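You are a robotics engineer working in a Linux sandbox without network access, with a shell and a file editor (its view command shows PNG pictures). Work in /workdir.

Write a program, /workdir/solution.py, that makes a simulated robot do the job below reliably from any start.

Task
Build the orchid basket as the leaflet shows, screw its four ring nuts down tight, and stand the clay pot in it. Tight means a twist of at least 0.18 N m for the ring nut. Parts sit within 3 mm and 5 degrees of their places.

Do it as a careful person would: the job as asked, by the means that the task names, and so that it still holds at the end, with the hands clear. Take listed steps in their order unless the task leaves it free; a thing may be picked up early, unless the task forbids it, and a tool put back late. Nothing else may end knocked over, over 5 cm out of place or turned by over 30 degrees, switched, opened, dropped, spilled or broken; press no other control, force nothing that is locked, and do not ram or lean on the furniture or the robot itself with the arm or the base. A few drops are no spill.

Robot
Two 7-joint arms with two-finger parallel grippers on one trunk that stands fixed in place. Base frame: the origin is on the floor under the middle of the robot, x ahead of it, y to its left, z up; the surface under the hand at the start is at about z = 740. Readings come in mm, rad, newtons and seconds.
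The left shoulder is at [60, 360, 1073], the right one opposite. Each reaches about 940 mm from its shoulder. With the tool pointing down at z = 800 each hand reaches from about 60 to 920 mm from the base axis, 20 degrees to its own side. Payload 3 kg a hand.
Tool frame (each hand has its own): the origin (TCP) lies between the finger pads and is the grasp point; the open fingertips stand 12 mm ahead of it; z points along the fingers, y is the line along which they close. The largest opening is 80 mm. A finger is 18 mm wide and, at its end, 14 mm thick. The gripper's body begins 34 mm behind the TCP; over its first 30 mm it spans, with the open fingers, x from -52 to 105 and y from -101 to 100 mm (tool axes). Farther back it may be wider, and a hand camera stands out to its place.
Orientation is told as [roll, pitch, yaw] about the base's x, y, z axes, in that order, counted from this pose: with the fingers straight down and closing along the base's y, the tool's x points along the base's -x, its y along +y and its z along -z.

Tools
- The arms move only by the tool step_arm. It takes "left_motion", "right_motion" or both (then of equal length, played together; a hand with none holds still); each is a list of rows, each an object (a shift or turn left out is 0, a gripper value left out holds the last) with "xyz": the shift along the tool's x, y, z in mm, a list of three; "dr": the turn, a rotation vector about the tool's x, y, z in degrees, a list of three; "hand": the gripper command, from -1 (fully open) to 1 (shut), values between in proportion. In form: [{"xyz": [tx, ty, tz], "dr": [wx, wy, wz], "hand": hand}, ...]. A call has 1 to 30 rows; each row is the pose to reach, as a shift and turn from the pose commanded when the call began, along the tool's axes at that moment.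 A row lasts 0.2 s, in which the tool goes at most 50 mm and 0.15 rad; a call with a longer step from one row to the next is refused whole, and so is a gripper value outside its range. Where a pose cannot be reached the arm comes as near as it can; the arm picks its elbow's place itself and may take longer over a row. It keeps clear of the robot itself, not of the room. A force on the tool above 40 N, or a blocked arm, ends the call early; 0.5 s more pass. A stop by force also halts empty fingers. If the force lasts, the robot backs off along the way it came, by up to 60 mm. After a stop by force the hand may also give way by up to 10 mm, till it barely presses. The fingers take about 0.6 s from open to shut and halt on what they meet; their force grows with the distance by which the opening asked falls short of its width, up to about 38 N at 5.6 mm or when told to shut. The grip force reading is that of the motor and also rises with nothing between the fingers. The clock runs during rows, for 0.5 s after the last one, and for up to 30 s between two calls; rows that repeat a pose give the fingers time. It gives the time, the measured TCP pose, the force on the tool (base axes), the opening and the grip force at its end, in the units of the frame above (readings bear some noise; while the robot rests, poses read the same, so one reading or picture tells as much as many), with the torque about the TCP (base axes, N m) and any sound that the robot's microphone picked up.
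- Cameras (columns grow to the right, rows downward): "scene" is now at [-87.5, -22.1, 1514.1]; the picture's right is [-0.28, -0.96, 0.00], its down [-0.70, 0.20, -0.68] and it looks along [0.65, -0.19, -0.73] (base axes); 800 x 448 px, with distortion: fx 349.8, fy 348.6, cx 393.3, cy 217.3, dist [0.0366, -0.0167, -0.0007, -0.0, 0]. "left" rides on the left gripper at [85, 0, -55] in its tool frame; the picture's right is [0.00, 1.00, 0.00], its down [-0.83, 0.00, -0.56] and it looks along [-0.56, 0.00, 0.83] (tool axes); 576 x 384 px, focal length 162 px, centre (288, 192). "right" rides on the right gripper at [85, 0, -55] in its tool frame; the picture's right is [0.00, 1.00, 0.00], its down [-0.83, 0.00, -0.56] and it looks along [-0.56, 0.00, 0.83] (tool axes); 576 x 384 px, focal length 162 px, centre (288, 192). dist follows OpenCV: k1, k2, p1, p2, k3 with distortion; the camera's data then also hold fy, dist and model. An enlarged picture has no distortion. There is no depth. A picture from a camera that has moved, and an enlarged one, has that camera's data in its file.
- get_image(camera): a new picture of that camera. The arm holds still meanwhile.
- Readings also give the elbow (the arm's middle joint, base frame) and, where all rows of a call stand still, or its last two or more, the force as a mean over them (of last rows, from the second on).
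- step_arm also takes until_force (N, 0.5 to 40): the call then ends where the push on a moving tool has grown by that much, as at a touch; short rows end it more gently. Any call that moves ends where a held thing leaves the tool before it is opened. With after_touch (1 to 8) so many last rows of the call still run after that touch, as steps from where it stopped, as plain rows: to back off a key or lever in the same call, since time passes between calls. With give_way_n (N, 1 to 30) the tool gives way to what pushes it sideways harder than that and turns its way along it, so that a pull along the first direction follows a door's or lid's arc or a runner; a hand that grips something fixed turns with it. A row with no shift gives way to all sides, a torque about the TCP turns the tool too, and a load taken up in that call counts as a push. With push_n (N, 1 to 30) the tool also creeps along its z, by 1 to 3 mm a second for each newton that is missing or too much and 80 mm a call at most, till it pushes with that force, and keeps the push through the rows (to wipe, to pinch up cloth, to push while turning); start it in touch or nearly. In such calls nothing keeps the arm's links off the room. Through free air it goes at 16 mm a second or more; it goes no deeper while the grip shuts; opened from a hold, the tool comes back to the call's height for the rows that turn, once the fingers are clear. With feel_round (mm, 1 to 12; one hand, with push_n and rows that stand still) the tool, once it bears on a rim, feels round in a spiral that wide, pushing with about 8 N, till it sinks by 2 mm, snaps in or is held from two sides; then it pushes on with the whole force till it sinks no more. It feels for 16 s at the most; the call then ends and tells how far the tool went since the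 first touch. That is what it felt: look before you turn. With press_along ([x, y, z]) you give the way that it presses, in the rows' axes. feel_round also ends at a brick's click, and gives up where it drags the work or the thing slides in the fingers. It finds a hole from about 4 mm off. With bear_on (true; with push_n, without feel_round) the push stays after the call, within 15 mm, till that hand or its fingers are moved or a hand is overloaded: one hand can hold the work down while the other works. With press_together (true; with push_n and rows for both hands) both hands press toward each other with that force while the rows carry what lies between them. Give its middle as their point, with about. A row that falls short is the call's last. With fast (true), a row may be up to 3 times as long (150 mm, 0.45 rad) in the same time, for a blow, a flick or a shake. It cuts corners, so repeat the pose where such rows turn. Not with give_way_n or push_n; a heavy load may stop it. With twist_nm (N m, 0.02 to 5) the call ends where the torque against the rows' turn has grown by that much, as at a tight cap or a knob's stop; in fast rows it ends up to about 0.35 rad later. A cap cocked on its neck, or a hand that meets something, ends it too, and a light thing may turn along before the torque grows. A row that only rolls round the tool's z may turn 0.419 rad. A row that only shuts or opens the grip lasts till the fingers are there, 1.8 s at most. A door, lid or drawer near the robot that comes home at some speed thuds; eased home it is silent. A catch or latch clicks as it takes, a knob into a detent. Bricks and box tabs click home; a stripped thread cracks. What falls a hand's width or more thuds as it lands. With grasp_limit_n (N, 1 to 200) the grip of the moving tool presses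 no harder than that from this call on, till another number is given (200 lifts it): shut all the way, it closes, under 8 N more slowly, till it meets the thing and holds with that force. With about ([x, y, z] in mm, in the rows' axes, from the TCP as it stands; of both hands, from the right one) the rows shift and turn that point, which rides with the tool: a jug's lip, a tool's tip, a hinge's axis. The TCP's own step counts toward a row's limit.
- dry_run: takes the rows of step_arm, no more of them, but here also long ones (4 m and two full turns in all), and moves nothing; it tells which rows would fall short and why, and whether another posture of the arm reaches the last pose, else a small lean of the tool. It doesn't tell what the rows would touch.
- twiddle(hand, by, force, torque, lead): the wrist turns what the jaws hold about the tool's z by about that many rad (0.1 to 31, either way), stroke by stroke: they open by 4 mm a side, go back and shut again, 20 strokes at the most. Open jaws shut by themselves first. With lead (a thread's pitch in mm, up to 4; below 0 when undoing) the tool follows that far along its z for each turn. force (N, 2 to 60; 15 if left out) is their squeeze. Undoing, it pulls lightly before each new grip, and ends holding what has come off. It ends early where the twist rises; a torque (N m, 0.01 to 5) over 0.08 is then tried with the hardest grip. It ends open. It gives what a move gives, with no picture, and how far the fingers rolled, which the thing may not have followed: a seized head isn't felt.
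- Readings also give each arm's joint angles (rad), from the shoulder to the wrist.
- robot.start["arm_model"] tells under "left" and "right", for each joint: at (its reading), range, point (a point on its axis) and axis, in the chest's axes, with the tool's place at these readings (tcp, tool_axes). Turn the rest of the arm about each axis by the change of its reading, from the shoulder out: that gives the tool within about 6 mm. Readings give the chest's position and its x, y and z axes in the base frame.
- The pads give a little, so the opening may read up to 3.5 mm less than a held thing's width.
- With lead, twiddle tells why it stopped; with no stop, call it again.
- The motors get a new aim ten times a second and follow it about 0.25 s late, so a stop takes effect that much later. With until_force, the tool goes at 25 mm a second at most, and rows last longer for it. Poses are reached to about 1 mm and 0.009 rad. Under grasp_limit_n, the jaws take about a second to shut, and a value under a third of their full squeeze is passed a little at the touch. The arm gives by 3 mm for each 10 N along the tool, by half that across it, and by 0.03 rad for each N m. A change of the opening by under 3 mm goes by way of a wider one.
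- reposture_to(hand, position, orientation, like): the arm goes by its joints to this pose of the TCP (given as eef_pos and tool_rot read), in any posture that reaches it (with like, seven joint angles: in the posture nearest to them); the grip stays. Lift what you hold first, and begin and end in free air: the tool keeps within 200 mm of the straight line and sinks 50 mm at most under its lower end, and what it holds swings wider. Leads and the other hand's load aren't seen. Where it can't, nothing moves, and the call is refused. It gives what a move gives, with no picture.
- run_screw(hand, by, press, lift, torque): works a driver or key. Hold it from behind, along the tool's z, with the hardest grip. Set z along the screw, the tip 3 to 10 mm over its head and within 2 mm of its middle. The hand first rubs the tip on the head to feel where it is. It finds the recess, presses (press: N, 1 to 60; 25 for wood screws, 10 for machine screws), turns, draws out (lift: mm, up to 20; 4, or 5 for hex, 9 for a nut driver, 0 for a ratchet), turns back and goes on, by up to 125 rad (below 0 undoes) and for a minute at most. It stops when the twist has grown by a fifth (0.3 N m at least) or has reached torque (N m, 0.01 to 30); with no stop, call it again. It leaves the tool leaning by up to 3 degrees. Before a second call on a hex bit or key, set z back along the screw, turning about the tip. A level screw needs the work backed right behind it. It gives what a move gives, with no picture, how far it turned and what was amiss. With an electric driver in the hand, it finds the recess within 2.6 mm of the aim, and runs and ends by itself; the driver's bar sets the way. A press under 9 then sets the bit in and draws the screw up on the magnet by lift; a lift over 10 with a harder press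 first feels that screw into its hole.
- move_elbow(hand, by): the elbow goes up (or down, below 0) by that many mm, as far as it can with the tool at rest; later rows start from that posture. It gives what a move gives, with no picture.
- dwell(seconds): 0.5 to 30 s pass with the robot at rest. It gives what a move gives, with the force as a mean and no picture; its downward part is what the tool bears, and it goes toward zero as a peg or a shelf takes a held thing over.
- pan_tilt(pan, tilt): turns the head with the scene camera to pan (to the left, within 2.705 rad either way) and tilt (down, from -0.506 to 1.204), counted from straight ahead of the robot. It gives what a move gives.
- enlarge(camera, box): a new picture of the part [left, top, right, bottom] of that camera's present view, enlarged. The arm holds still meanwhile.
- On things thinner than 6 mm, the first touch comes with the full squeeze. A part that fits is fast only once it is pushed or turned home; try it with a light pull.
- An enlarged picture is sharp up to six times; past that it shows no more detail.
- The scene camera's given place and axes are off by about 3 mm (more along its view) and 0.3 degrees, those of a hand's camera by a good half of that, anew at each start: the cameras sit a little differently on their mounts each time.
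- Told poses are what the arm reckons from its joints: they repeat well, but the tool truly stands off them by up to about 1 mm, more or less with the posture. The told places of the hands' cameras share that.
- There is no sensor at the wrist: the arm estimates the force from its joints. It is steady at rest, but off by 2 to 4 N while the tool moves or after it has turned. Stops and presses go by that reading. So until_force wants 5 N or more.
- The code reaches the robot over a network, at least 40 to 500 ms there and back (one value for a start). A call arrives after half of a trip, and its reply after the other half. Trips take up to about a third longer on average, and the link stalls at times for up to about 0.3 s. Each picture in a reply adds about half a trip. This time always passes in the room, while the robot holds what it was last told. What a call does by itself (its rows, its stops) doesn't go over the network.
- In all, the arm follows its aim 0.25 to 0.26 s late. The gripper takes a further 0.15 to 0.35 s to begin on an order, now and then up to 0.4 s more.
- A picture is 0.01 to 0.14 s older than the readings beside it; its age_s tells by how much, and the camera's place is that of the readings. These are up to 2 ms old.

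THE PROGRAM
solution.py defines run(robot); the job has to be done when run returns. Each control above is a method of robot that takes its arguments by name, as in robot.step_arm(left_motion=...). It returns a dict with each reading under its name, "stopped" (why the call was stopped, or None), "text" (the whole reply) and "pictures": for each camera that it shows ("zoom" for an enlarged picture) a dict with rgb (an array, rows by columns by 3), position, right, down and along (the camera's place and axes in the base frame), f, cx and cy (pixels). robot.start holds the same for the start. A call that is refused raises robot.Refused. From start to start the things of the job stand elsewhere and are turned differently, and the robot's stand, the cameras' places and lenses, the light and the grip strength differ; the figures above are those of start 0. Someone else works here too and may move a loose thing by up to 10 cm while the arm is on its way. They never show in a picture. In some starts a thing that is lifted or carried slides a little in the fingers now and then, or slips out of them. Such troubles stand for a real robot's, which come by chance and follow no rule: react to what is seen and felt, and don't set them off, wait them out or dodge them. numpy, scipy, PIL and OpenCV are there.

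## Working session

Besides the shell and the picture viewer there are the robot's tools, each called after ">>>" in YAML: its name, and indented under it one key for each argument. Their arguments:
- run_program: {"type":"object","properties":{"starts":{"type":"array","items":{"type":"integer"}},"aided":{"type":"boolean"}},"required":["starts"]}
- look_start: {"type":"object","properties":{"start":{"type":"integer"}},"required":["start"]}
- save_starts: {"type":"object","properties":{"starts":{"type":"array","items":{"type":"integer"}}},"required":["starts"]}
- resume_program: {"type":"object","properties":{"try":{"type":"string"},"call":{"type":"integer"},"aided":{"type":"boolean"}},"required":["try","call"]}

Start 0 reads:
clock: 0.0
left_eef_pos: [626.8, 147.8, 1020.0]
left_tool_rot: [0.0, 0.002, 0.002]
left_ft_force: [0.0, 0.0, 0.0]
left_ft_torque: [0.0, 0.0, 0.0]
left_opening: 80.1
left_grasp_force: 0.1
left_joint angles: [0.284, 0.22, 0.079, 1.918, -0.019, 1.005, 0.374]
left_elbow: [201.1, 312.0, 1363.1]
right_eef_pos: [482.5, -397.3, 1070.0]
right_tool_rot: [0.0, 0.0, 0.0]
right_ft_force: [0.0, 0.0, 0.0]
right_ft_torque: [0.0, 0.0, 0.0]
right_opening: 80.1
right_grasp_force: 0.0
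right_joint angles: [-0.098, -0.372, 0.009, 2.466, 0.003, 1.047, -0.093]
right_elbow: [23.1, -356.0, 1396.8]
chest position: [0.0, -0.0, 1073.0]
chest axes: [[1.0, 0.0004, 0.0], [-0.0004, 1.0, 0.0], [0.0, 0.0, 1.0]]
head pan, tilt: [-0.281, 0.822]
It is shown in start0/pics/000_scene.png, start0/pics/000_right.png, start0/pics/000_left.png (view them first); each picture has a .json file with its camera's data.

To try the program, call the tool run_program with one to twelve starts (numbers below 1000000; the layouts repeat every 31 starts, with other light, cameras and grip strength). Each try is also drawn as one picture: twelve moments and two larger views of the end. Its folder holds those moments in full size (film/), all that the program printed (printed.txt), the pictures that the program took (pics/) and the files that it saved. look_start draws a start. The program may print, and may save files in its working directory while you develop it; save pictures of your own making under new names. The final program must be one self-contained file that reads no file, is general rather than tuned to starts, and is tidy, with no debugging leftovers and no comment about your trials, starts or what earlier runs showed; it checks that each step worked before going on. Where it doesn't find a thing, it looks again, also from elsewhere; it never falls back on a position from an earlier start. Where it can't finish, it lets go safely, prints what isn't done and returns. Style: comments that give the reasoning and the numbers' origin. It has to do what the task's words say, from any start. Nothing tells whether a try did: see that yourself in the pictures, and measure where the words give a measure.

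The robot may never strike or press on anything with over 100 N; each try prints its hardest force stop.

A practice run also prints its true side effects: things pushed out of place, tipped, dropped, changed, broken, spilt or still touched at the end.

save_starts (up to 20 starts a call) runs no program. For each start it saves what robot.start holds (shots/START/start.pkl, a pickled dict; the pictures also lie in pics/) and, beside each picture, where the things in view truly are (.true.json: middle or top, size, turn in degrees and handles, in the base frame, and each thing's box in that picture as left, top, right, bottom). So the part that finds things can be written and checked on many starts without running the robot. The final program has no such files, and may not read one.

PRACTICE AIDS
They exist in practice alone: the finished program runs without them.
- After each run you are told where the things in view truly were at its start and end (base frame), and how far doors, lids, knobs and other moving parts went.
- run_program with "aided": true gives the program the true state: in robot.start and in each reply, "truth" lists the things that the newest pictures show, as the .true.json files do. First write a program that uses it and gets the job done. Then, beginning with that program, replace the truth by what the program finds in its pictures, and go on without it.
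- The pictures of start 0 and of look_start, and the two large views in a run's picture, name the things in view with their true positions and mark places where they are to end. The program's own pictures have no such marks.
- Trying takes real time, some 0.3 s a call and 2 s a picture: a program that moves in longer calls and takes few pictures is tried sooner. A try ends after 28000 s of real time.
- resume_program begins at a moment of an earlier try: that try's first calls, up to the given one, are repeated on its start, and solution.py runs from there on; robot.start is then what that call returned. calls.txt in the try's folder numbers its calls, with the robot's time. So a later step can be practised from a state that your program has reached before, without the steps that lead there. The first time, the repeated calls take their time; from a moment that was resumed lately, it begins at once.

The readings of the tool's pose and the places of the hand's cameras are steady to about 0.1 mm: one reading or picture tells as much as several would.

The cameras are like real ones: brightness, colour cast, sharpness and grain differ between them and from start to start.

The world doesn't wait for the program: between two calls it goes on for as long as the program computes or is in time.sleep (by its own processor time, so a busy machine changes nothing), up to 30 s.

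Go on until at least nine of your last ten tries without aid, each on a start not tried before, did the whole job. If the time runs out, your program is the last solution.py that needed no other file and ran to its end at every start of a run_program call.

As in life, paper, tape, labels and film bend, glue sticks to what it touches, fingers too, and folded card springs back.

```bash
cd /workdir; ls -laR . | head -60; nproc; free -g; python3 -c "import numpy, scipy, cv2, PIL; print(numpy.__version__, scipy.__version__, cv2.__version__, PIL.__version__)"; python3 --version
```

```text
.:
total 16
drwxr-xr-x  4 agent agent 4096 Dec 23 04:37 .
drwxr-xr-x 22 root  root  4096 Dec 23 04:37 ..
drwxr-xr-x  2 agent agent 4096 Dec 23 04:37 pics
drwxr-xr-x  3 agent agent 4096 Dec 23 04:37 start0

./pics:
total 8
drwxr-xr-x 2 agent agent 4096 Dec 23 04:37 .
drwxr-xr-x 4 agent agent 4096 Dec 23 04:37 ..

./start0:
total 12
drwxr-xr-x 3 agent agent 4096 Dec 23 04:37 .
drwxr-xr-x 4 agent agent 4096 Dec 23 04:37 ..
drwxr-xr-x 2 agent agent 4096 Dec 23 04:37 pics

./start0/pics:
total 1132
drwxr-xr-x 2 agent agent   4096 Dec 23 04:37 .
drwxr-xr-x 3 agent agent   4096 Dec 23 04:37 ..
-rw-r--r-- 1 agent agent    193 Jan  1  1970 000_left.json
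-rw-r--r-- 1 agent agent 322115 Jan  1  1970 000_left.png
-rw-r--r-- 1 agent agent    196 Jan  1  1970 000_right.json
-rw-r--r-- 1 agent agent 295268 Jan  1  1970 000_right.png
-rw-r--r-- 1 agent agent    272 Jan  1  1970 000_scene.json
-rw-r--r-- 1 agent agent 514309 Jan  1  1970 000_scene.png
2
               total        used        free      shared  buff/cache   available
Mem:               3           0           3           0           0           3
Swap:              0           0           0
2.3.5 1.16.1 4.12.0 12.3.0
Python 3.13.15
```

View /workdir/start0/pics/000_scene.png

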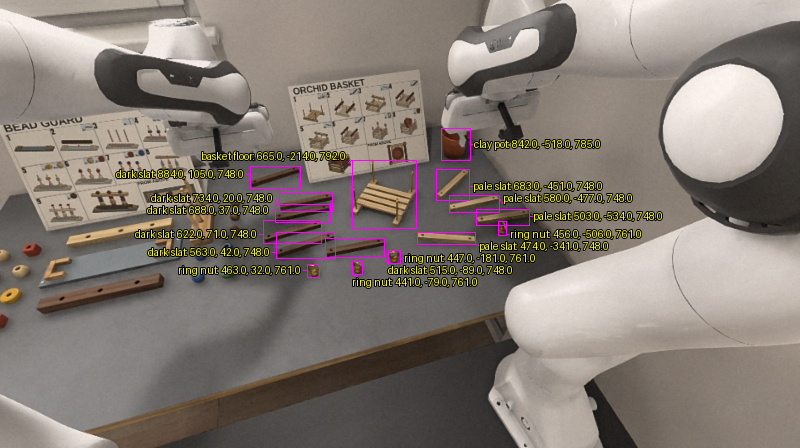

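View /workdir/start0/pics/000_right.png

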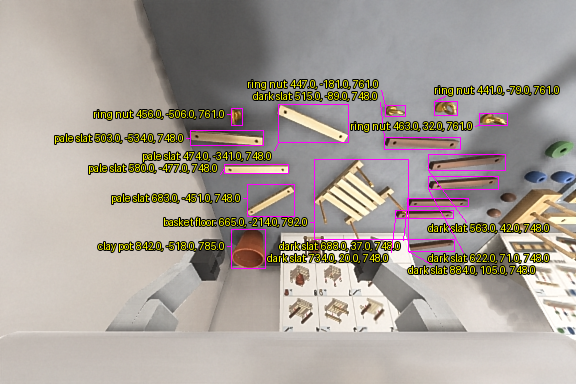

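View /workdir/start0/pics/000_left.png

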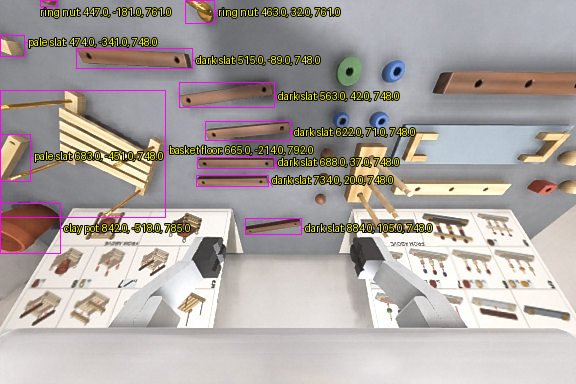

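>>> save_starts:
  starts: [0,1,2,3,4,5,6,7,8,9,10,11,12,13,14,15]

```text
shots/0: start.pkl, pics/000_scene.true.json, pics/000_right.true.json, pics/000_left.true.json
shots/1: start.pkl, pics/000_scene.true.json, pics/000_right.true.json, pics/000_left.true.json
shots/2: start.pkl, pics/000_scene.true.json, pics/000_right.true.json, pics/000_left.true.json
shots/3: start.pkl, pics/000_scene.true.json, pics/000_right.true.json, pics/000_left.true.json
shots/4: start.pkl, pics/000_scene.true.json, pics/000_right.true.json, pics/000_left.true.json
shots/5: start.pkl, pics/000_scene.true.json, pics/000_right.true.json, pics/000_left.true.json
shots/6: start.pkl, pics/000_scene.true.json, pics/000_right.true.json, pics/000_left.true.json
shots/7: start.pkl, pics/000_scene.true.json, pics/000_right.true.json, pics/000_left.true.json
shots/8: start.pkl, pics/000_scene.true.json, pics/000_right.true.json, pics/000_left.true.json
shots/9: start.pkl, pics/000_scene.true.json, pics/000_right.true.json, pics/000_left.true.json
shots/10: start.pkl, pics/000_scene.true.json, pics/000_right.true.json, pics/000_left.true.json
shots/11: start.pkl, pics/000_scene.true.json, pics/000_right.true.json, pics/000_left.true.json
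shots/12: start.pkl, pics/000_scene.true.json, pics/000_right.true.json, pics/000_left.true.json
shots/13: start.pkl, pics/000_scene.true.json, pics/000_right.true.json, pics/000_left.true.json
shots/14: start.pkl, pics/000_scene.true.json, pics/000_right.true.json, pics/000_left.true.json
shots/15: start.pkl, pics/000_scene.true.json, pics/000_right.true.json, pics/000_left.true.json
```

```bash
cd /workdir; cat start0/pics/*.json; ls shots shots/0 shots/0/* | head -60
```

```text
{"position": [541.8, 147.3, 1075.5], "right": [-0.0006, 1.0, -0.001], "down": [0.8279, 0.0011, 0.5608], "along": [0.5608, -0.0005, -0.828], "f": 162.0, "cx": 288.0, "cy": 192.0, "age_s": 0.085}{"position": [396.9, -397.2, 1124.4], "right": [-0.0001, 1.0, -0.0009], "down": [0.8274, 0.0005, 0.5616], "along": [0.5616, -0.0007, -0.8274], "f": 162.0, "cx": 288.0, "cy": 192.0, "age_s": 0.087}{"position": [-87.5, -22.1, 1514.1], "right": [-0.277, -0.9609, 0.0], "down": [-0.7042, 0.203, -0.6803], "along": [0.6537, -0.1885, -0.7329], "f": 349.8, "cx": 393.3, "cy": 217.3, "fy": 348.6, "dist": [0.0366, -0.0167, -0.0007, -0.0, 0], "model": "radial", "age_s": 0.067}shots/0/start.pkl

shots:
0
1
10
11
12
13
14
15
2
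3
4
5
6
7
8
9

shots/0:
pics
start.pkl

shots/0/pics:
000_left.json
000_left.png
000_left.true.json
000_right.json
000_right.png
000_right.true.json
000_scene.json
000_scene.png
000_scene.true.json
```

>>> save_starts:
  starts: [16,17,18,19,20]

```text
shots/16: start.pkl, pics/000_scene.true.json, pics/000_right.true.json, pics/000_left.true.json
shots/17: start.pkl, pics/000_scene.true.json, pics/000_right.true.json, pics/000_left.true.json
shots/18: start.pkl, pics/000_scene.true.json, pics/000_right.true.json, pics/000_left.true.json
shots/19: start.pkl, pics/000_scene.true.json, pics/000_right.true.json, pics/000_left.true.json
shots/20: start.pkl, pics/000_scene.true.json, pics/000_right.true.json, pics/000_left.true.json
```

```bash
cd /workdir; cat shots/0/pics/000_scene.true.json; echo; python3 -c "
import pickle
d=pickle.load(open('shots/0/start.pkl','rb'))
for k,v in d.items():
    if k=='pictures':
        for c,p in v.items(): print(c,{a:(b if a!='rgb' else b.shape) for a,b in p.items()})
    else: print(k,repr(v))
"
```

```text
{"time_s": 0.0, "things": [{"name": "basket floor", "centre": [665.0, -214.0, 792.0], "size": [160.0, 150.0, 105.0], "yaw": 142.0, "tilt": 0, "foot_top_z": [740.0, 845.0], "box": [352, 160, 416, 228]}, {"name": "dark slat", "centre": [515.0, -89.0, 748.0], "size": [160.0, 18.0, 16.0], "yaw": 88.0, "tilt": 0, "foot_top_z": [740.0, 756.0], "box": [325, 238, 384, 257]}, {"name": "dark slat", "centre": [563.0, 42.0, 748.0], "size": [160.0, 18.0, 16.0], "yaw": -83.0, "tilt": 0, "foot_top_z": [740.0, 756.0], "box": [276, 232, 335, 258]}, {"name": "pale slat", "centre": [474.0, -341.0, 748.0], "size": [160.0, 18.0, 16.0], "yaw": -112.0, "tilt": 0, "foot_top_z": [740.0, 756.0], "box": [417, 232, 475, 244]}, {"name": "pale slat", "centre":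 [580.0, -477.0, 748.0], "size": [160.0, 18.0, 16.0], "yaw": -90.0, "tilt": 0, "foot_top_z": [740.0, 756.0], "box": [449, 195, 499, 212]}, {"name": "dark slat", "centre": [622.0, 71.0, 748.0], "size": [160.0, 18.0, 16.0], "yaw": -85.0, "tilt": 0, "foot_top_z": [740.0, 756.0], "box": [263, 220, 321, 243]}, {"name": "dark slat", "centre": [688.0, 37.0, 748.0], "size": [160.0, 18.0, 16.0], "yaw": 90.0, "tilt": 0, "foot_top_z": [740.0, 756.0], "box": [275, 204, 330, 222]}, {"name": "pale slat", "centre": [503.0, -534.0, 748.0], "size": [160.0, 18.0, 16.0], "yaw": -95.0, "tilt": 0, "foot_top_z": [740.0, 756.0], "box": [476, 209, 529, 225]}, {"name": "pale slat", "centre": [683.0, -451.0, 748.0], "size": [160.0, 18.0, 16.0], "yaw": -56.0, "tilt": 0, "foot_top_z": [740.0, 756.0], "box": [436, 169, 469, 200]}, {"name": "dark slat", "centre": [734.0, 20.0, 748.0], "size": [160.0, 18.0, 16.0], "yaw": -89.0, "tilt": 0, "foot_top_z": [740.0, 756.0], "box": [279, 193, 332, 211]}, {"name": "dark slat", "centre": [884.0, 105.0, 748.0], "size": [160.0, 18.0, 16.0], "yaw": -77.0, "tilt": 0, "foot_top_z": [740.0, 756.0], "box": [250, 166, 300, 188]}, {"name": "clay pot", "centre": [842.0, -518.0, 785.0], "size": [100.0, 98.0, 90.0], "yaw": 147.0, "tilt": 0, "foot_top_z": [740.0, 830.0], "box": [441, 128, 470, 160]}, {"name": "ring nut", "centre": [441.0, -79.0, 761.0], "size": [33.0, 20.0, 42.0], "yaw": -137.0, "tilt": 0, "foot_top_z": [740.0, 782.0], "box": [352, 261, 362, 274]}, {"name": "ring nut", "centre": [463.0, 32.0, 761.0], "size": [33.0, 20.0, 42.0], "yaw": 68.0, "tilt": 0, "foot_top_z": [740.0, 782.0], "box": [307, 264, 319, 277]}, {"name": "ring nut", "centre": [456.0, -506.0, 761.0], "size": [33.0, 20.0, 42.0], "yaw": -5.0, "tilt": 0, "foot_top_z": [740.0, 782.0], "box": [498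, 221, 506, 235]}, {"name": "ring nut", "centre": [447.0, -181.0, 761.0], "size": [33.0, 20.0, 42.0], "yaw": 83.0, "tilt": 0, "foot_top_z": [740.0, 782.0], "box": [388, 250, 400, 263]}]}
stopped None
text 'clock: 0.0\nleft_eef_pos: [626.8, 147.8, 1020.0]\nleft_tool_rot: [0.0, 0.002, 0.002]\nleft_ft_force: [0.0, 0.0, 0.0]\nleft_ft_torque: [0.0, 0.0, 0.0]\nleft_opening: 80.1\nleft_grasp_force: 0.1\nleft_joint angles: [0.284, 0.22, 0.079, 1.918, -0.019, 1.005, 0.374]\nleft_elbow: [201.1, 312.0, 1363.1]\nright_eef_pos: [482.5, -397.3, 1070.0]\nright_tool_rot: [0.0, 0.0, 0.0]\nright_ft_force: [0.0, 0.0, 0.0]\nright_ft_torque: [0.0, 0.0, 0.0]\nright_opening: 80.1\nright_grasp_force: 0.0\nright_joint angles: [-0.098, -0.372, 0.009, 2.466, 0.003, 1.047, -0.093]\nright_elbow: [23.1, -356.0, 1396.8]\nchest position: [0.0, -0.0, 1073.0]\nchest axes: [[1.0, 0.0004, 0.0], [-0.0004, 1.0, 0.0], [0.0, 0.0, 1.0]]\nhead pan, tilt: [-0.281, 0.822]'
clock 0.0
left_eef_pos [626.8, 147.8, 1020.0]
left_tool_rot [0.0, 0.002, 0.002]
left_ft_force [0.0, 0.0, 0.0]
left_ft_torque [0.0, 0.0, 0.0]
left_opening 80.1
left_grasp_force 0.1
left_joint angles [0.284, 0.22, 0.079, 1.918, -0.019, 1.005, 0.374]
left_elbow [201.1, 312.0, 1363.1]
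right_eef_pos [482.5, -397.3, 1070.0]
right_tool_rot [0.0, 0.0, 0.0]
right_ft_force [0.0, 0.0, 0.0]
right_ft_torque [0.0, 0.0, 0.0]
right_opening 80.1
right_grasp_force 0.0
right_joint angles [-0.098, -0.372, 0.009, 2.466, 0.003, 1.047, -0.093]
right_elbow [23.1, -356.0, 1396.8]
chest position [0.0, -0.0, 1073.0]
chest axes [[1.0, 0.0004, 0.0], [-0.0004, 1.0, 0.0], [0.0, 0.0, 1.0]]
head pan, tilt [-0.281, 0.822]
scene {'position': array([ -87.5,  -22.1, 1514.1]), 'right': array([-0.277 , -0.9609,  0.    ]), 'down': array([-0.7042,  0.203 , -0.6803]), 'along': array([ 0.6537, -0.1885, -0.7329]), 'f': 349.8, 'cx': 393.3, 'cy': 217.3, 'fy': 348.6, 'dist': array([ 0.0366, -0.0167, -0.0007, -0.    ,  0.    ]), 'model': 'radial', 'age_s': 0.067, 'rgb': (448, 800, 3)}
right {'position': array([ 396.9, -397.2, 1124.4]), 'right': array([-1.e-04,  1.e+00, -9.e-04]), 'down': array([8.274e-01, 5.000e-04, 5.616e-01]), 'along': array([ 5.616e-01, -7.000e-04, -8.274e-01]), 'f': 162.0, 'cx': 288.0, 'cy': 192.0, 'age_s': 0.087, 'rgb': (384, 576, 3)}
left {'position': array([ 541.8,  147.3, 1075.5]), 'right': array([-6.e-04,  1.e+00, -1.e-03]), 'down': array([0.8279, 0.0011, 0.5608]), 'along': array([ 5.608e-01, -5.000e-04, -8.280e-01]), 'f': 162.0, 'cx': 288.0, 'cy': 192.0, 'age_s': 0.085, 'rgb': (384, 576, 3)}
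arm_model {'left': {'at': [0.28484, 0.22009, 0.07837, 1.91794, -0.01937, 1.00566, 0.37263], 'range': [[-2.86234, 2.86234], [-1.72788, 1.72788], [-2.86234, 2.86234], [0.10472, 3.03687], [-2.86234, 2.86234], [-0.57596, 3.12414], [-3.64774, 2.07694]], 'point': [[60.0, 360.0, 0.0], [60.0, 360.0, 0.0], [126.2, 340.6, 308.4], [201.4, 311.9, 290.4], [545.1, 179.5, 154.0], [545.1, 179.5, 154.0], [626.9, 147.5, 46.9]], 'axis': [[0.0, 0.0, -1.0], [0.281, 0.9597, 0.0], [-0.2095, 0.0613, -0.9759], [0.3535, 0.9353, -0.0171], [-0.786, 0.3069, 0.5366], [0.3633, 0.9317, -0.0007], [0.0015, 0.0002, 1.0]], 'slides': [False, False, False, False, False, False, False], 'tcp': [626.8, 147.5, -53.1], 'tool_axes': [[-1.0, -0.0009, 0.0015], [-0.0009, 1.0, -0.0002], [-0.0015, -0.0002, -1.0]]}, 'right': {'at': [-0.09809, -0.37141, 0.0089, 2.46545, 0.00349, 1.04772, -0.0918], 'range': [[-2.86234, 2.86234], [-1.72788, 1.72788], [-2.86234, 2.86234], [0.10472, 3.03687], [-2.86234, 2.86234], [-0.57596, 3.12414], [-3.64774, 2.07694]], 'point': [[60.0, -360.0, 0.0], [60.0, -360.0, 0.0], [-54.1, -348.8, 294.5], [22.5, -355.6, 324.4], [394.8, -389.5, 204.0], [394.8, -389.5, 204.0], [482.4, -397.5, 97.0]], 'axis': [[0.0, 0.0, 1.0], [0.0979, 0.9952, 0.0], [-0.3612, 0.0355, 0.9318], [0.0896, 0.996, -0.0032], [0.8626, -0.0793, -0.4997], [0.0914, 0.9958, -0.0002], [-0.0001, -0.0001, -1.0]], 'slides': [False, False, False, False, False, False, False], 'tcp': [482.4, -397.5, -3.0], 'tool_axes': [[-1.0, -0.0003, 0.0001], [-0.0003, 1.0, -0.0001], [-0.0001, -0.0001, -1.0]]}}
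```

>>> save_starts:
  starts: [21,22,23,24,25,26,27,28,29,30]

```text
shots/21: start.pkl, pics/000_scene.true.json, pics/000_right.true.json, pics/000_left.true.json
shots/22: start.pkl, pics/000_scene.true.json, pics/000_right.true.json, pics/000_left.true.json
shots/23: start.pkl, pics/000_scene.true.json, pics/000_right.true.json, pics/000_left.true.json
shots/24: start.pkl, pics/000_scene.true.json, pics/000_right.true.json, pics/000_left.true.json
shots/25: start.pkl, pics/000_scene.true.json, pics/000_right.true.json, pics/000_left.true.json
shots/26: start.pkl, pics/000_scene.true.json, pics/000_right.true.json, pics/000_left.true.json
shots/27: start.pkl, pics/000_scene.true.json, pics/000_right.true.json, pics/000_left.true.json
shots/28: start.pkl, pics/000_scene.true.json, pics/000_right.true.json, pics/000_left.true.json
shots/29: start.pkl, pics/000_scene.true.json, pics/000_right.true.json, pics/000_left.true.json
shots/30: start.pkl, pics/000_scene.true.json, pics/000_right.true.json, pics/000_left.true.json
```

```bash
cd /workdir; mkdir -p dev; cat > dev/lay.py <<'E'
import json,pickle,glob,numpy as np
def things(s):
    out=[]
    for c in ['scene','right','left']:
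        for t in json.load(open(f'/workdir/shots/{s}/pics/000_{c}.true.json'))['things']:
            if not any(t['name']==o['name'] and t['centre']==o['centre'] for o in out): out.append(t)
    return out
if __name__=='__main__':
  for s in range(21):
    T=things(s); d=pickle.load(open(f'/workdir/shots/{s}/start.pkl','rb'))
    from collections import Counter
    print(s,dict(Counter((t['name'],tuple(t['size'])) for t in T)))
    print('   ',[(t['name'],t['centre'],t['yaw']) for t in T if t['name'] in('basket floor','clay pot')], d['left_eef_pos'],d['right_eef_pos'],d['head pan, tilt'],d['chest position'])
E
python3 dev/lay.py
```

```text
0 {('basket floor', (160.0, 150.0, 105.0)): 1, ('dark slat', (160.0, 18.0, 16.0)): 6, ('pale slat', (160.0, 18.0, 16.0)): 4, ('clay pot', (100.0, 98.0, 90.0)): 1, ('ring nut', (33.0, 20.0, 42.0)): 4}
    [('basket floor', [665.0, -214.0, 792.0], 142.0), ('clay pot', [842.0, -518.0, 785.0], 147.0)] [626.8, 147.8, 1020.0] [482.5, -397.3, 1070.0] [-0.281, 0.822] [0.0, -0.0, 1073.0]
1 {('basket floor', (160.0, 150.0, 105.0)): 1, ('dark slat', (160.0, 18.0, 16.0)): 6, ('pale slat', (160.0, 18.0, 16.0)): 4, ('clay pot', (100.0, 98.0, 90.0)): 1, ('ring nut', (33.0, 20.0, 42.0)): 4}
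    [('basket floor', [768.0, -137.0, 792.0], 157.0), ('clay pot', [871.0, -421.0, 785.0], 119.0)] [489.4, 178.2, 1061.6] [551.5, -305.8, 1038.0] [-0.014, 0.817] [0.1, -0.1, 1073.2]
2 {('basket floor', (160.0, 150.0, 105.0)): 1, ('dark slat', (160.0, 18.0, 16.0)): 6, ('pale slat', (160.0, 18.0, 16.0)): 4, ('clay pot', (100.0, 98.0, 90.0)): 1, ('ring nut', (33.0, 20.0, 42.0)): 4}
    [('basket floor', [671.0, -97.0, 792.0], -91.0), ('clay pot', [889.0, -418.0, 785.0], 101.0)] [668.8, 195.4, 1023.3] [499.8, -252.1, 998.9] [-0.037, 0.876] [0.1, -0.0, 1072.7]
3 {('basket floor', (160.0, 150.0, 105.0)): 1, ('dark slat', (160.0, 18.0, 16.0)): 6, ('pale slat', (160.0, 18.0, 16.0)): 4, ('clay pot', (100.0, 98.0, 90.0)): 1, ('ring nut', (33.0, 20.0, 42.0)): 4}
    [('basket floor', [621.0, -117.0, 792.0], -88.0), ('clay pot', [754.0, -347.0, 785.0], 96.0)] [602.7, 160.3, 1031.6] [509.6, -285.2, 991.8] [0.012, 0.909] [-0.1, -0.0, 1073.0]
4 {('basket floor', (160.0, 150.0, 105.0)): 1, ('dark slat', (160.0, 18.0, 16.0)): 6, ('pale slat', (160.0, 18.0, 16.0)): 4, ('clay pot', (100.0, 98.0, 90.0)): 1, ('ring nut', (33.0, 20.0, 42.0)): 4}
    [('basket floor', [680.0, -107.0, 792.0], -86.0), ('clay pot', [768.0, -411.0, 785.0], 57.0)] [645.7, 168.5, 1077.0] [430.9, -294.8, 1047.0] [-0.164, 0.86] [-0.1, 0.1, 1073.1]
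5 {('basket floor', (160.0, 150.0, 105.0)): 1, ('dark slat', (160.0, 18.0, 16.0)): 6, ('pale slat', (160.0, 18.0, 16.0)): 4, ('clay pot', (100.0, 98.0, 90.0)): 1, ('ring nut', (33.0, 20.0, 42.0)): 4}
    [('basket floor', [659.0, -130.0, 792.0], -90.0), ('clay pot', [815.0, -335.0, 785.0], 90.0)] [606.8, 153.9, 1046.3] [556.5, -368.2, 1039.2] [-0.014, 0.827] [-0.1, -0.1, 1073.1]
6 {('basket floor', (160.0, 150.0, 105.0)): 1, ('dark slat', (160.0, 18.0, 16.0)): 6, ('pale slat', (160.0, 18.0, 16.0)): 4, ('clay pot', (100.0, 98.0, 90.0)): 1, ('ring nut', (33.0, 20.0, 42.0)): 4}
    [('basket floor', [700.0, -110.0, 792.0], -90.0), ('clay pot', [800.0, -358.0, 785.0], 180.0)] [602.4, 112.5, 1035.4] [560.1, -371.6, 1012.0] [-0.195, 0.843] [0.0, 0.0, 1073.0]
7 {('basket floor', (160.0, 150.0, 105.0)): 1, ('dark slat', (160.0, 18.0, 16.0)): 6, ('pale slat', (160.0, 18.0, 16.0)): 4, ('clay pot', (100.0, 98.0, 90.0)): 1, ('ring nut', (33.0, 20.0, 42.0)): 4}
    [('basket floor', [638.0, -99.0, 792.0], -84.0), ('clay pot', [812.0, -431.0, 785.0], 165.0)] [551.3, 199.2, 1073.2] [535.3, -311.1, 1000.8] [-0.016, 0.859] [0.2, -0.2, 1073.0]
8 {('basket floor', (160.0, 150.0, 105.0)): 1, ('dark slat', (160.0, 18.0, 16.0)): 6, ('pale slat', (160.0, 18.0, 16.0)): 4, ('clay pot', (100.0, 98.0, 90.0)): 1, ('ring nut', (33.0, 20.0, 42.0)): 4}
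    [('basket floor', [697.0, -94.0, 792.0], -83.0), ('clay pot', [804.0, -419.0, 785.0], -128.0)] [666.1, 111.9, 1015.1] [503.6, -368.5, 1080.9] [-0.054, 0.848] [0.1, -0.1, 1073.0]
9 {('basket floor', (160.0, 150.0, 105.0)): 1, ('dark slat', (160.0, 18.0, 16.0)): 6, ('pale slat', (160.0, 18.0, 16.0)): 4, ('clay pot', (100.0, 98.0, 90.0)): 1, ('ring nut', (33.0, 20.0, 42.0)): 4}
    [('basket floor', [665.0, -155.0, 792.0], -78.0), ('clay pot', [890.0, -468.0, 785.0], 31.0)] [682.3, 147.9, 1052.6] [455.6, -251.4, 1060.8] [-0.279, 0.876] [-0.0, 0.2, 1072.9]
10 {('basket floor', (160.0, 150.0, 105.0)): 1, ('dark slat', (160.0, 18.0, 16.0)): 6, ('pale slat', (160.0, 18.0, 16.0)): 4, ('clay pot', (100.0, 98.0, 90.0)): 1, ('ring nut', (33.0, 20.0, 42.0)): 4}
    [('basket floor', [644.0, -181.0, 792.0], -106.0), ('clay pot', [809.0, -443.0, 785.0], -36.0)] [532.8, 101.4, 994.9] [479.2, -331.6, 1045.9] [-0.293, 0.852] [0.2, -0.1, 1072.9]
11 {('basket floor', (160.0, 150.0, 105.0)): 1, ('dark slat', (160.0, 18.0, 16.0)): 6, ('pale slat', (160.0, 18.0, 16.0)): 4, ('clay pot', (100.0, 98.0, 90.0)): 1, ('ring nut', (33.0, 20.0, 42.0)): 4}
    [('basket floor', [640.0, -93.0, 792.0], 104.0), ('clay pot', [835.0, -413.0, 785.0], 115.0)] [523.6, 177.2, 993.0] [502.9, -281.1, 1029.2] [-0.257, 0.857] [0.1, -0.1, 1073.0]
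12 {('basket floor', (160.0, 150.0, 105.0)): 1, ('dark slat', (160.0, 18.0, 16.0)): 6, ('pale slat', (160.0, 18.0, 16.0)): 4, ('clay pot', (100.0, 98.0, 90.0)): 1, ('ring nut', (33.0, 20.0, 42.0)): 4}
    [('basket floor', [650.0, -160.0, 792.0], -90.0), ('clay pot', [787.0, -487.0, 785.0], 154.0)] [670.0, 102.7, 1084.7] [395.7, -359.7, 997.5] [-0.232, 0.866] [-0.1, -0.0, 1072.8]
13 {('basket floor', (160.0, 150.0, 105.0)): 1, ('dark slat', (160.0, 18.0, 16.0)): 6, ('pale slat', (160.0, 18.0, 16.0)): 4, ('clay pot', (100.0, 98.0, 90.0)): 1, ('ring nut', (33.0, 20.0, 42.0)): 4}
    [('basket floor', [697.0, -226.0, 792.0], 74.0), ('clay pot', [875.0, -523.0, 785.0], -4.0)] [478.8, 77.0, 1056.2] [485.6, -312.6, 993.1] [-0.18, 0.829] [0.0, -0.0, 1073.1]
14 {('basket floor', (160.0, 150.0, 105.0)): 1, ('dark slat', (160.0, 18.0, 16.0)): 6, ('pale slat', (160.0, 18.0, 16.0)): 4, ('clay pot', (100.0, 98.0, 90.0)): 1, ('ring nut', (33.0, 20.0, 42.0)): 4}
    [('basket floor', [647.0, -130.0, 792.0], -90.0), ('clay pot', [830.0, -410.0, 785.0], 158.0)] [685.5, 135.8, 1006.9] [450.5, -396.1, 996.3] [-0.248, 0.878] [-0.0, -0.0, 1073.0]
15 {('basket floor', (160.0, 150.0, 105.0)): 1, ('dark slat', (160.0, 18.0, 16.0)): 6, ('pale slat', (160.0, 18.0, 16.0)): 4, ('clay pot', (100.0, 98.0, 90.0)): 1, ('ring nut', (33.0, 20.0, 42.0)): 4}
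    [('basket floor', [716.0, -176.0, 792.0], 96.0), ('clay pot', [811.0, -347.0, 785.0], 90.0)] [676.3, 173.6, 993.2] [519.0, -256.1, 1073.4] [-0.105, 0.841] [-0.1, -0.2, 1073.2]
16 {('basket floor', (160.0, 150.0, 105.0)): 1, ('dark slat', (160.0, 18.0, 16.0)): 6, ('pale slat', (160.0, 18.0, 16.0)): 4, ('clay pot', (100.0, 98.0, 90.0)): 1, ('ring nut', (33.0, 20.0, 42.0)): 4}
    [('basket floor', [665.0, -84.0, 792.0], -106.0), ('clay pot', [907.0, -429.0, 785.0], -37.0)] [530.1, 173.7, 1072.8] [478.8, -246.7, 1065.7] [-0.051, 0.883] [0.0, -0.1, 1073.0]
17 {('basket floor', (160.0, 150.0, 105.0)): 1, ('dark slat', (160.0, 18.0, 16.0)): 6, ('pale slat', (160.0, 18.0, 16.0)): 4, ('clay pot', (100.0, 98.0, 90.0)): 1, ('ring nut', (33.0, 20.0, 42.0)): 4}
    [('basket floor', [676.0, -135.0, 792.0], 106.0), ('clay pot', [465.0, -286.0, 785.0], 71.0)] [675.0, 145.0, 1065.9] [389.9, -344.5, 1037.4] [0.005, 0.862] [0.0, -0.0, 1073.0]
18 {('basket floor', (160.0, 150.0, 105.0)): 1, ('dark slat', (160.0, 18.0, 16.0)): 6, ('pale slat', (160.0, 18.0, 16.0)): 4, ('clay pot', (100.0, 98.0, 90.0)): 1, ('ring nut', (33.0, 20.0, 42.0)): 4}
    [('basket floor', [710.0, -73.0, 792.0], -97.0), ('clay pot', [835.0, -413.0, 785.0], -117.0)] [637.0, 157.1, 1020.1] [526.9, -327.5, 1033.4] [-0.204, 0.888] [-0.0, 0.0, 1073.2]
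19 {('basket floor', (160.0, 150.0, 105.0)): 1, ('dark slat', (160.0, 18.0, 16.0)): 6, ('pale slat', (160.0, 18.0, 16.0)): 4, ('clay pot', (100.0, 98.0, 90.0)): 1, ('ring nut', (33.0, 20.0, 42.0)): 4}
    [('basket floor', [629.0, -146.0, 792.0], 6.0), ('clay pot', [870.0, -410.0, 785.0], -139.0)] [622.8, 196.5, 1015.2] [514.8, -228.1, 1048.5] [-0.201, 0.845] [0.1, -0.2, 1072.9]
20 {('basket floor', (160.0, 150.0, 105.0)): 1, ('dark slat', (160.0, 18.0, 16.0)): 6, ('pale slat', (160.0, 18.0, 16.0)): 4, ('clay pot', (100.0, 98.0, 90.0)): 1, ('ring nut', (33.0, 20.0, 42.0)): 4}
    [('basket floor', [704.0, -76.0, 792.0], -96.0), ('clay pot', [850.0, -417.0, 785.0], -26.0)] [578.3, 159.5, 1032.3] [438.2, -328.5, 1078.2] [-0.035, 0.84] [0.0, -0.1, 1073.0]
```

```bash
cd /workdir; cat > dev/mont.py <<'E'
import sys,cv2,numpy as np
def mont(files,out,cols=2,scale=1.0):
    ims=[cv2.imread(f) if isinstance(f,str) else f for f in files]
    ims=[cv2.resize(i,None,fx=scale,fy=scale,interpolation=cv2.INTER_AREA if scale<1 else cv2.INTER_CUBIC) for i in ims]
    h=max(i.shape[0] for i in ims); w=max(i.shape[1] for i in ims)
    rows=(len(ims)+cols-1)//cols
    M=np.zeros((rows*h,cols*w,3),np.uint8)
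    for k,i in enumerate(ims):
        M[k//cols*h:k//cols*h+i.shape[0],k%cols*w:k%cols*w+i.shape[1]]=i
    cv2.imwrite(out,M)
if __name__=='__main__':
    mont(sys.argv[4:],sys.argv[1],int(sys.argv[2]),float(sys.argv[3]))
E
mkdir -p v; python3 dev/mont.py v/m1.png 2 1 shots/{1,2,3,4,5,6}/pics/000_scene.png; python3 dev/mont.py v/m2.png 2 1 shots/{7,8,9,10,17,19}/pics/000_scene.png
```

```text
(no output)
```

View /workdir/v/m1.png

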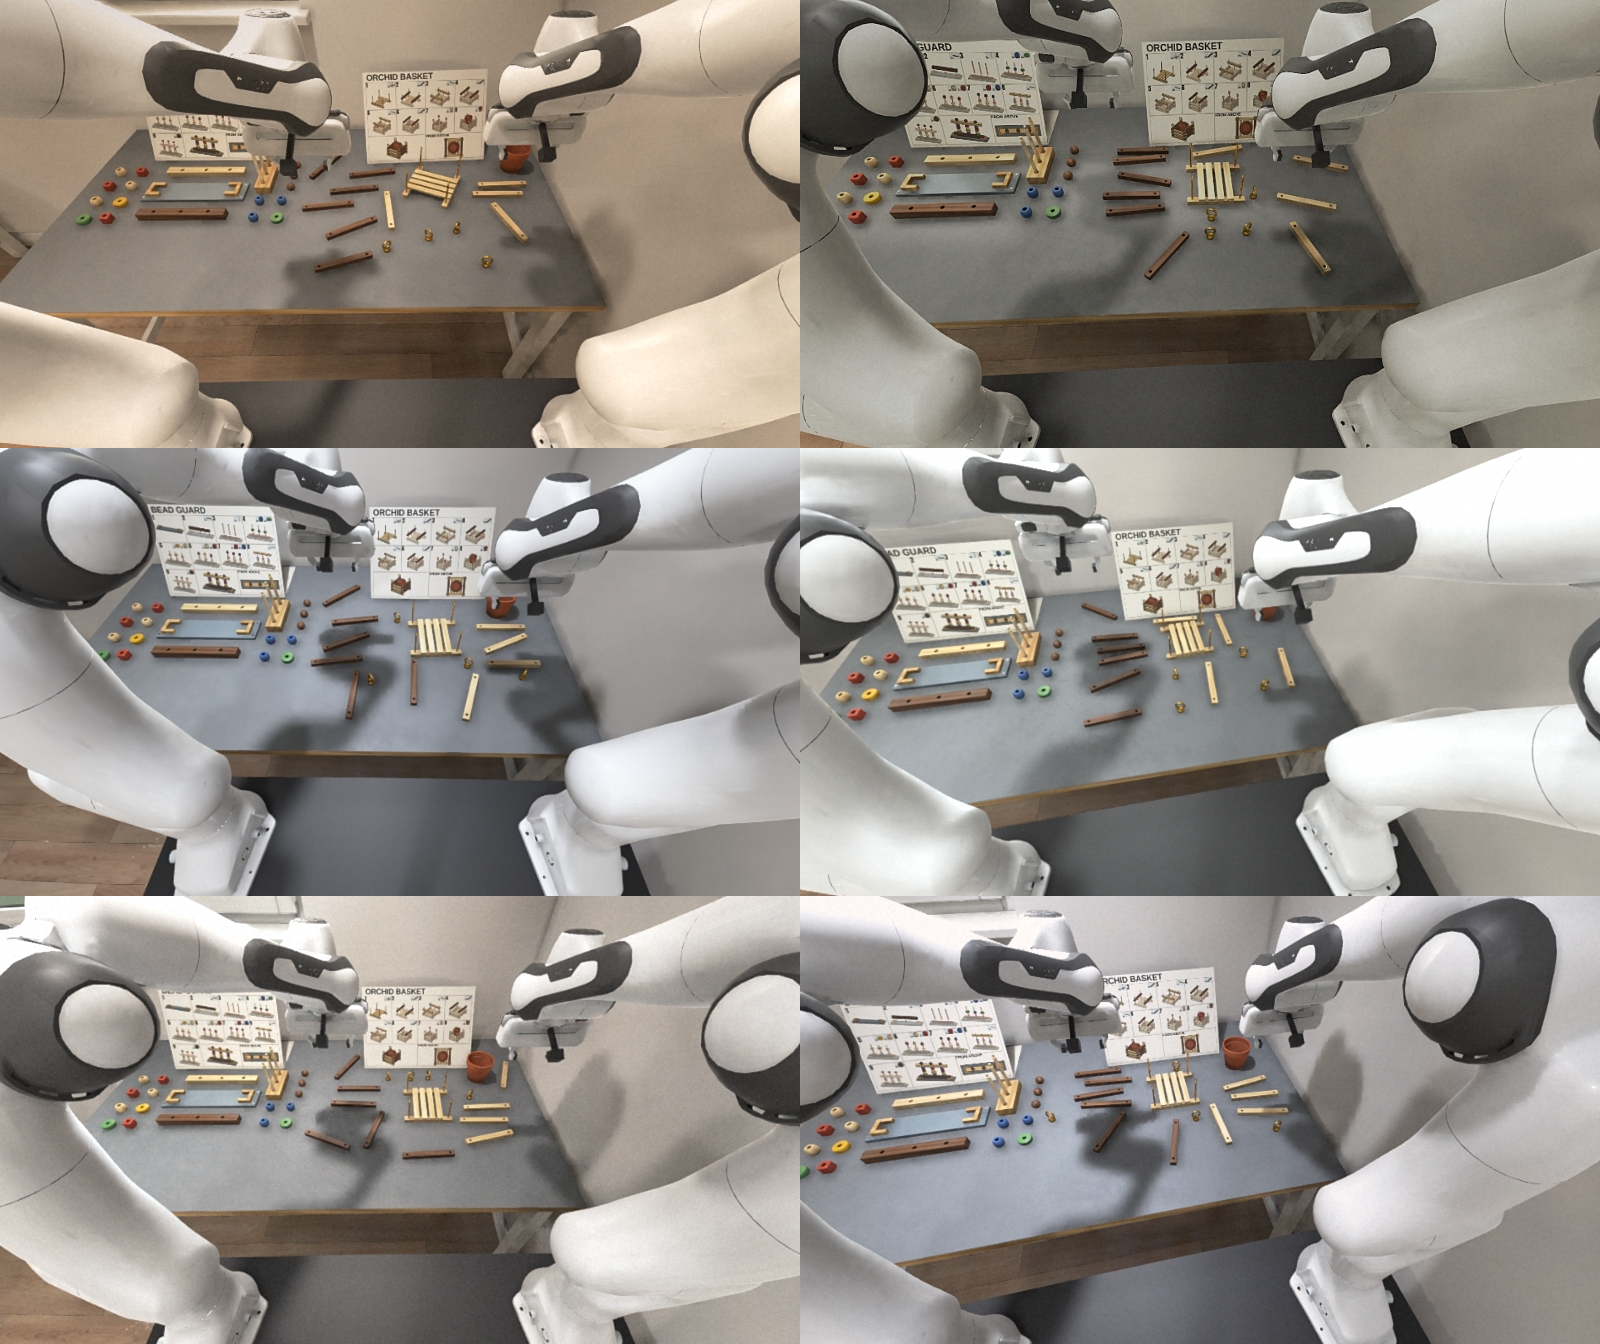

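View /workdir/v/m2.png

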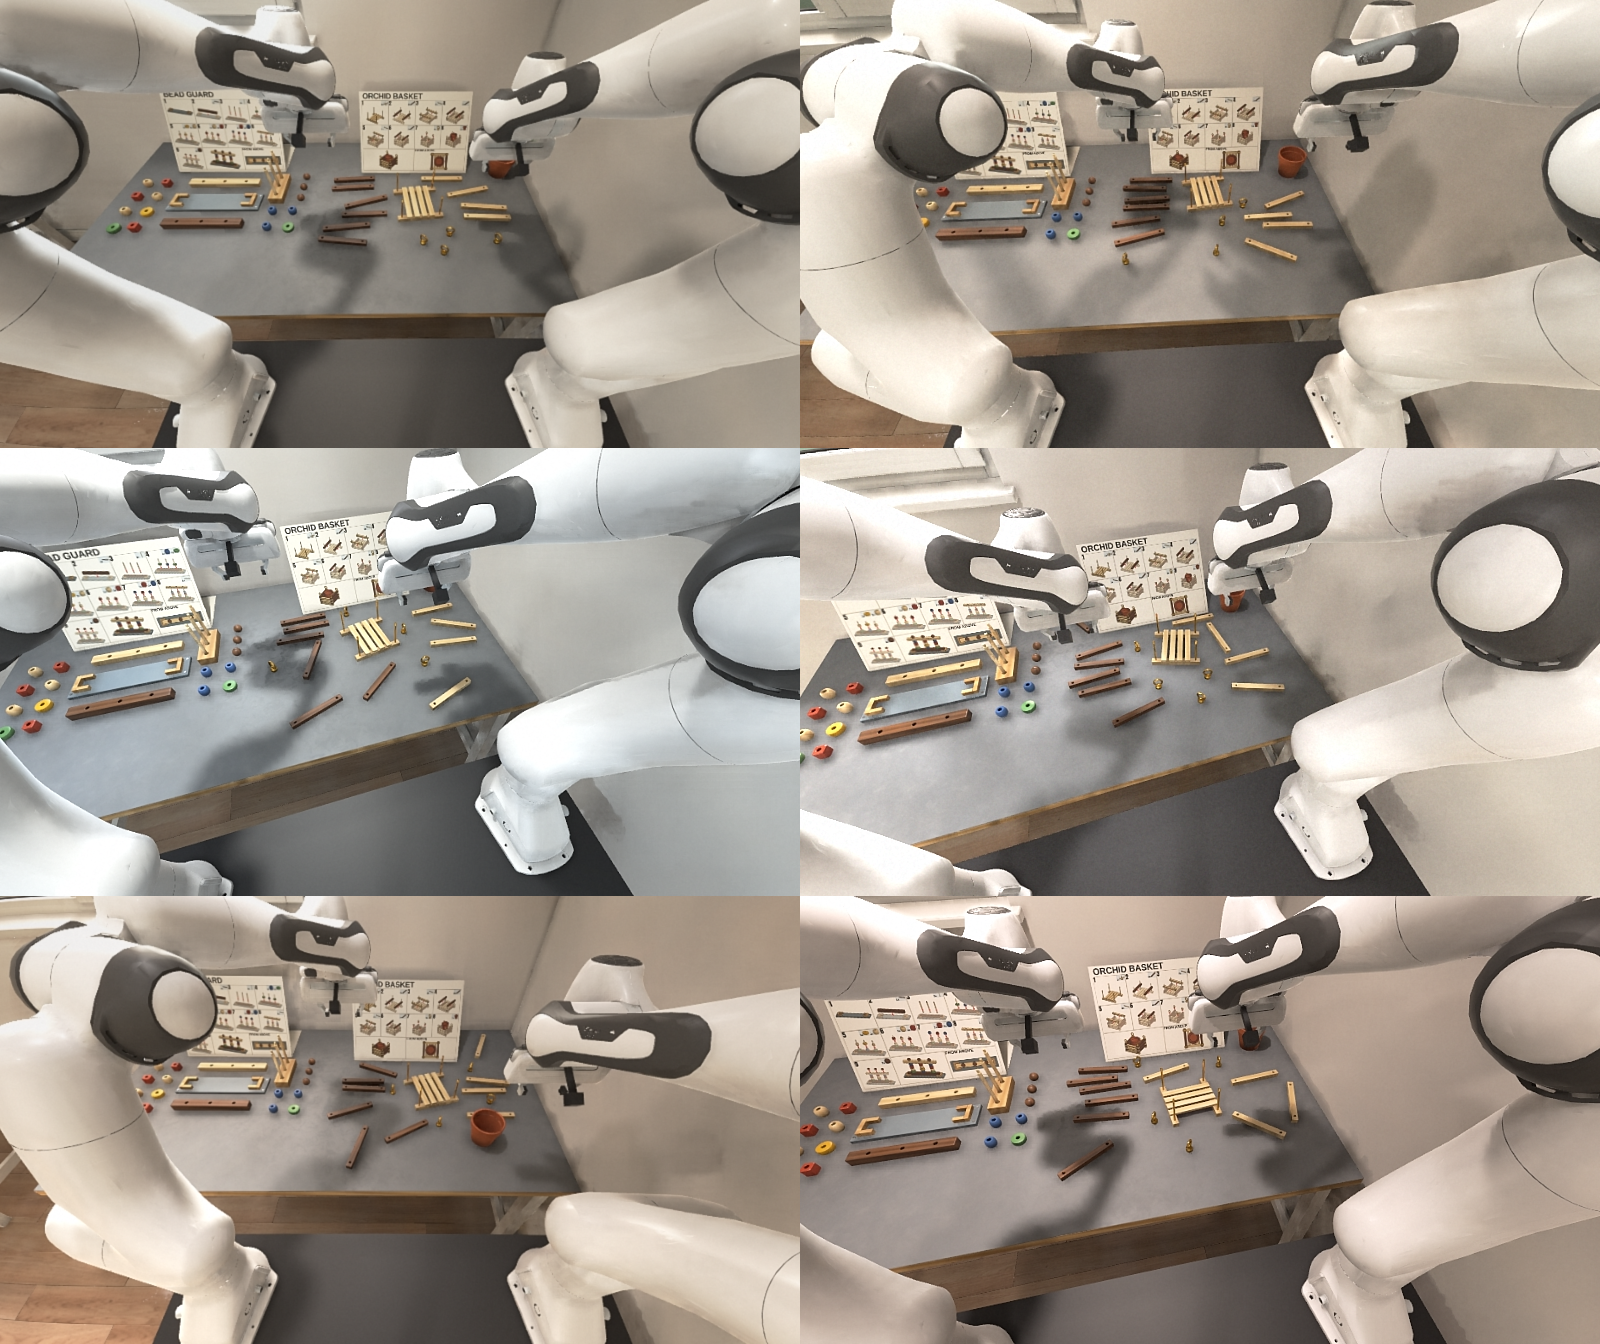

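```bash
cd /workdir; cat > dev/base.py <<'E'
import numpy as np, cv2, pickle, math
from scipy.spatial.transform import Rotation as Rot
R0=np.diag([-1.,1.,-1.])
def rmat(rpy): return Rot.from_euler('xyz',rpy).as_matrix()@R0
def down(yaw,pitch=0,roll=0): return rmat([roll,pitch,yaw])
class Arm:
    def __init__(s,robot,side):
        s.robot=robot; s.side=side; s.read(robot.start); s.p=s.pm.copy(); s.R=s.Rm.copy()
    def read(s,r):
        s.last=r; s.pm=np.array(r[s.side+'_eef_pos']); s.Rm=rmat(r[s.side+'_tool_rot'])
    def rows(s,p,R,step=45,astep=.14,hand=None,hold=0):
        d=s.R.T@(np.array(p,float)-s.p); w=Rot.from_matrix(s.R.T@R).as_rotvec()
        n=max(1,int(math.ceil(max(np.linalg.norm(d)/step,np.linalg.norm(w)/astep))))
        rows=[]
        for i in list(range(1,n+1))+[n]*hold:
            row={'xyz':(d*i/n).tolist(),'dr':np.degrees(w*i/n).tolist()}
            if hand is not None: row['hand']=hand
            rows.append(row)
        return rows
    def go(s,p,R=None,step=45,astep=.14,hand=None,hold=0,**kw):
        R=s.R if R is None else R
        rows=s.rows(p,R,step,astep,hand,hold)
        if len(rows)>30:
            w=Rot.from_matrix(s.R.T@R).as_rotvec()
            s.go((s.p+np.array(p))/2,s.R@Rot.from_rotvec(w/2).as_matrix(),step,astep,hand,0,**kw)
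            return s.go(p,R,step,astep,hand,hold,**kw)
        r=s.robot.step_arm(**{s.side+'_motion':rows},**kw)
        s.read(r)
        if r['stopped']: s.p=s.pm.copy(); s.R=s.Rm.copy()
        else: s.p=np.array(p,float); s.R=R
        return r
def proj(c,P):
    d=np.array(P,float)-c['position']
    return np.array([c['cx']+c['f']*(d@c['right'])/(d@c['along']),c['cy']+c['f']*(d@c['down'])/(d@c['along'])])
E
cat > dev/e1.py <<'E'
def run(robot):
    Rr=Arm(robot,'right'); L=Arm(robot,'left')
    r=robot.enlarge(camera='scene',box=[285,60,435,180]); print(r['text']); print({k:(v if k!='rgb' else v.shape) for k,v in r['pictures']['zoom'].items()})
    r=L.go([450,450,1100]); print(r['text']); print(list(r['pictures']))
    r=Rr.go([700,-230,1000],down(0,-0.5)); print(r['text']); print(list(r['pictures']))
    r=robot.get_image(camera='right'); print(r['text'])
    c=r['pictures']['right']
    for P in ([880,-130,900],[880,-280,900],[860,-130,800],[860,-280,800]):
        u=proj(c,P); print(u)
        r=robot.enlarge(camera='right',box=[int(u[0]-60),int(u[1]-40),int(u[0]+60),int(u[1]+40)]);print({k:(v if k!='rgb' else v.shape) for k,v in r['pictures']['zoom'].items()})
    r=Rr.go([600,-214,930],down(0,0))
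    c=robot.get_image(camera='right')['pictures']['right']
    u=proj(c,[665,-214,790])
    r=robot.enlarge(camera='right',box=[int(u[0]-105),int(u[1]-70),int(u[0]+105),int(u[1]+70)])
    r=Rr.go([400,-181,830],down(0,0))
    c=robot.get_image(camera='right')['pictures']['right']
    u=proj(c,[447,-181,761])
    r=robot.enlarge(camera='right',box=[int(u[0]-48),int(u[1]-32),int(u[0]+48),int(u[1]+32)])
    u=proj(c,[515,-89,748])
    r=robot.enlarge(camera='right',box=[int(u[0]-90),int(u[1]-60),int(u[0]+90),int(u[1]+60)])
E
cat dev/base.py dev/e1.py > solution.py
```

```text
(no output)
```

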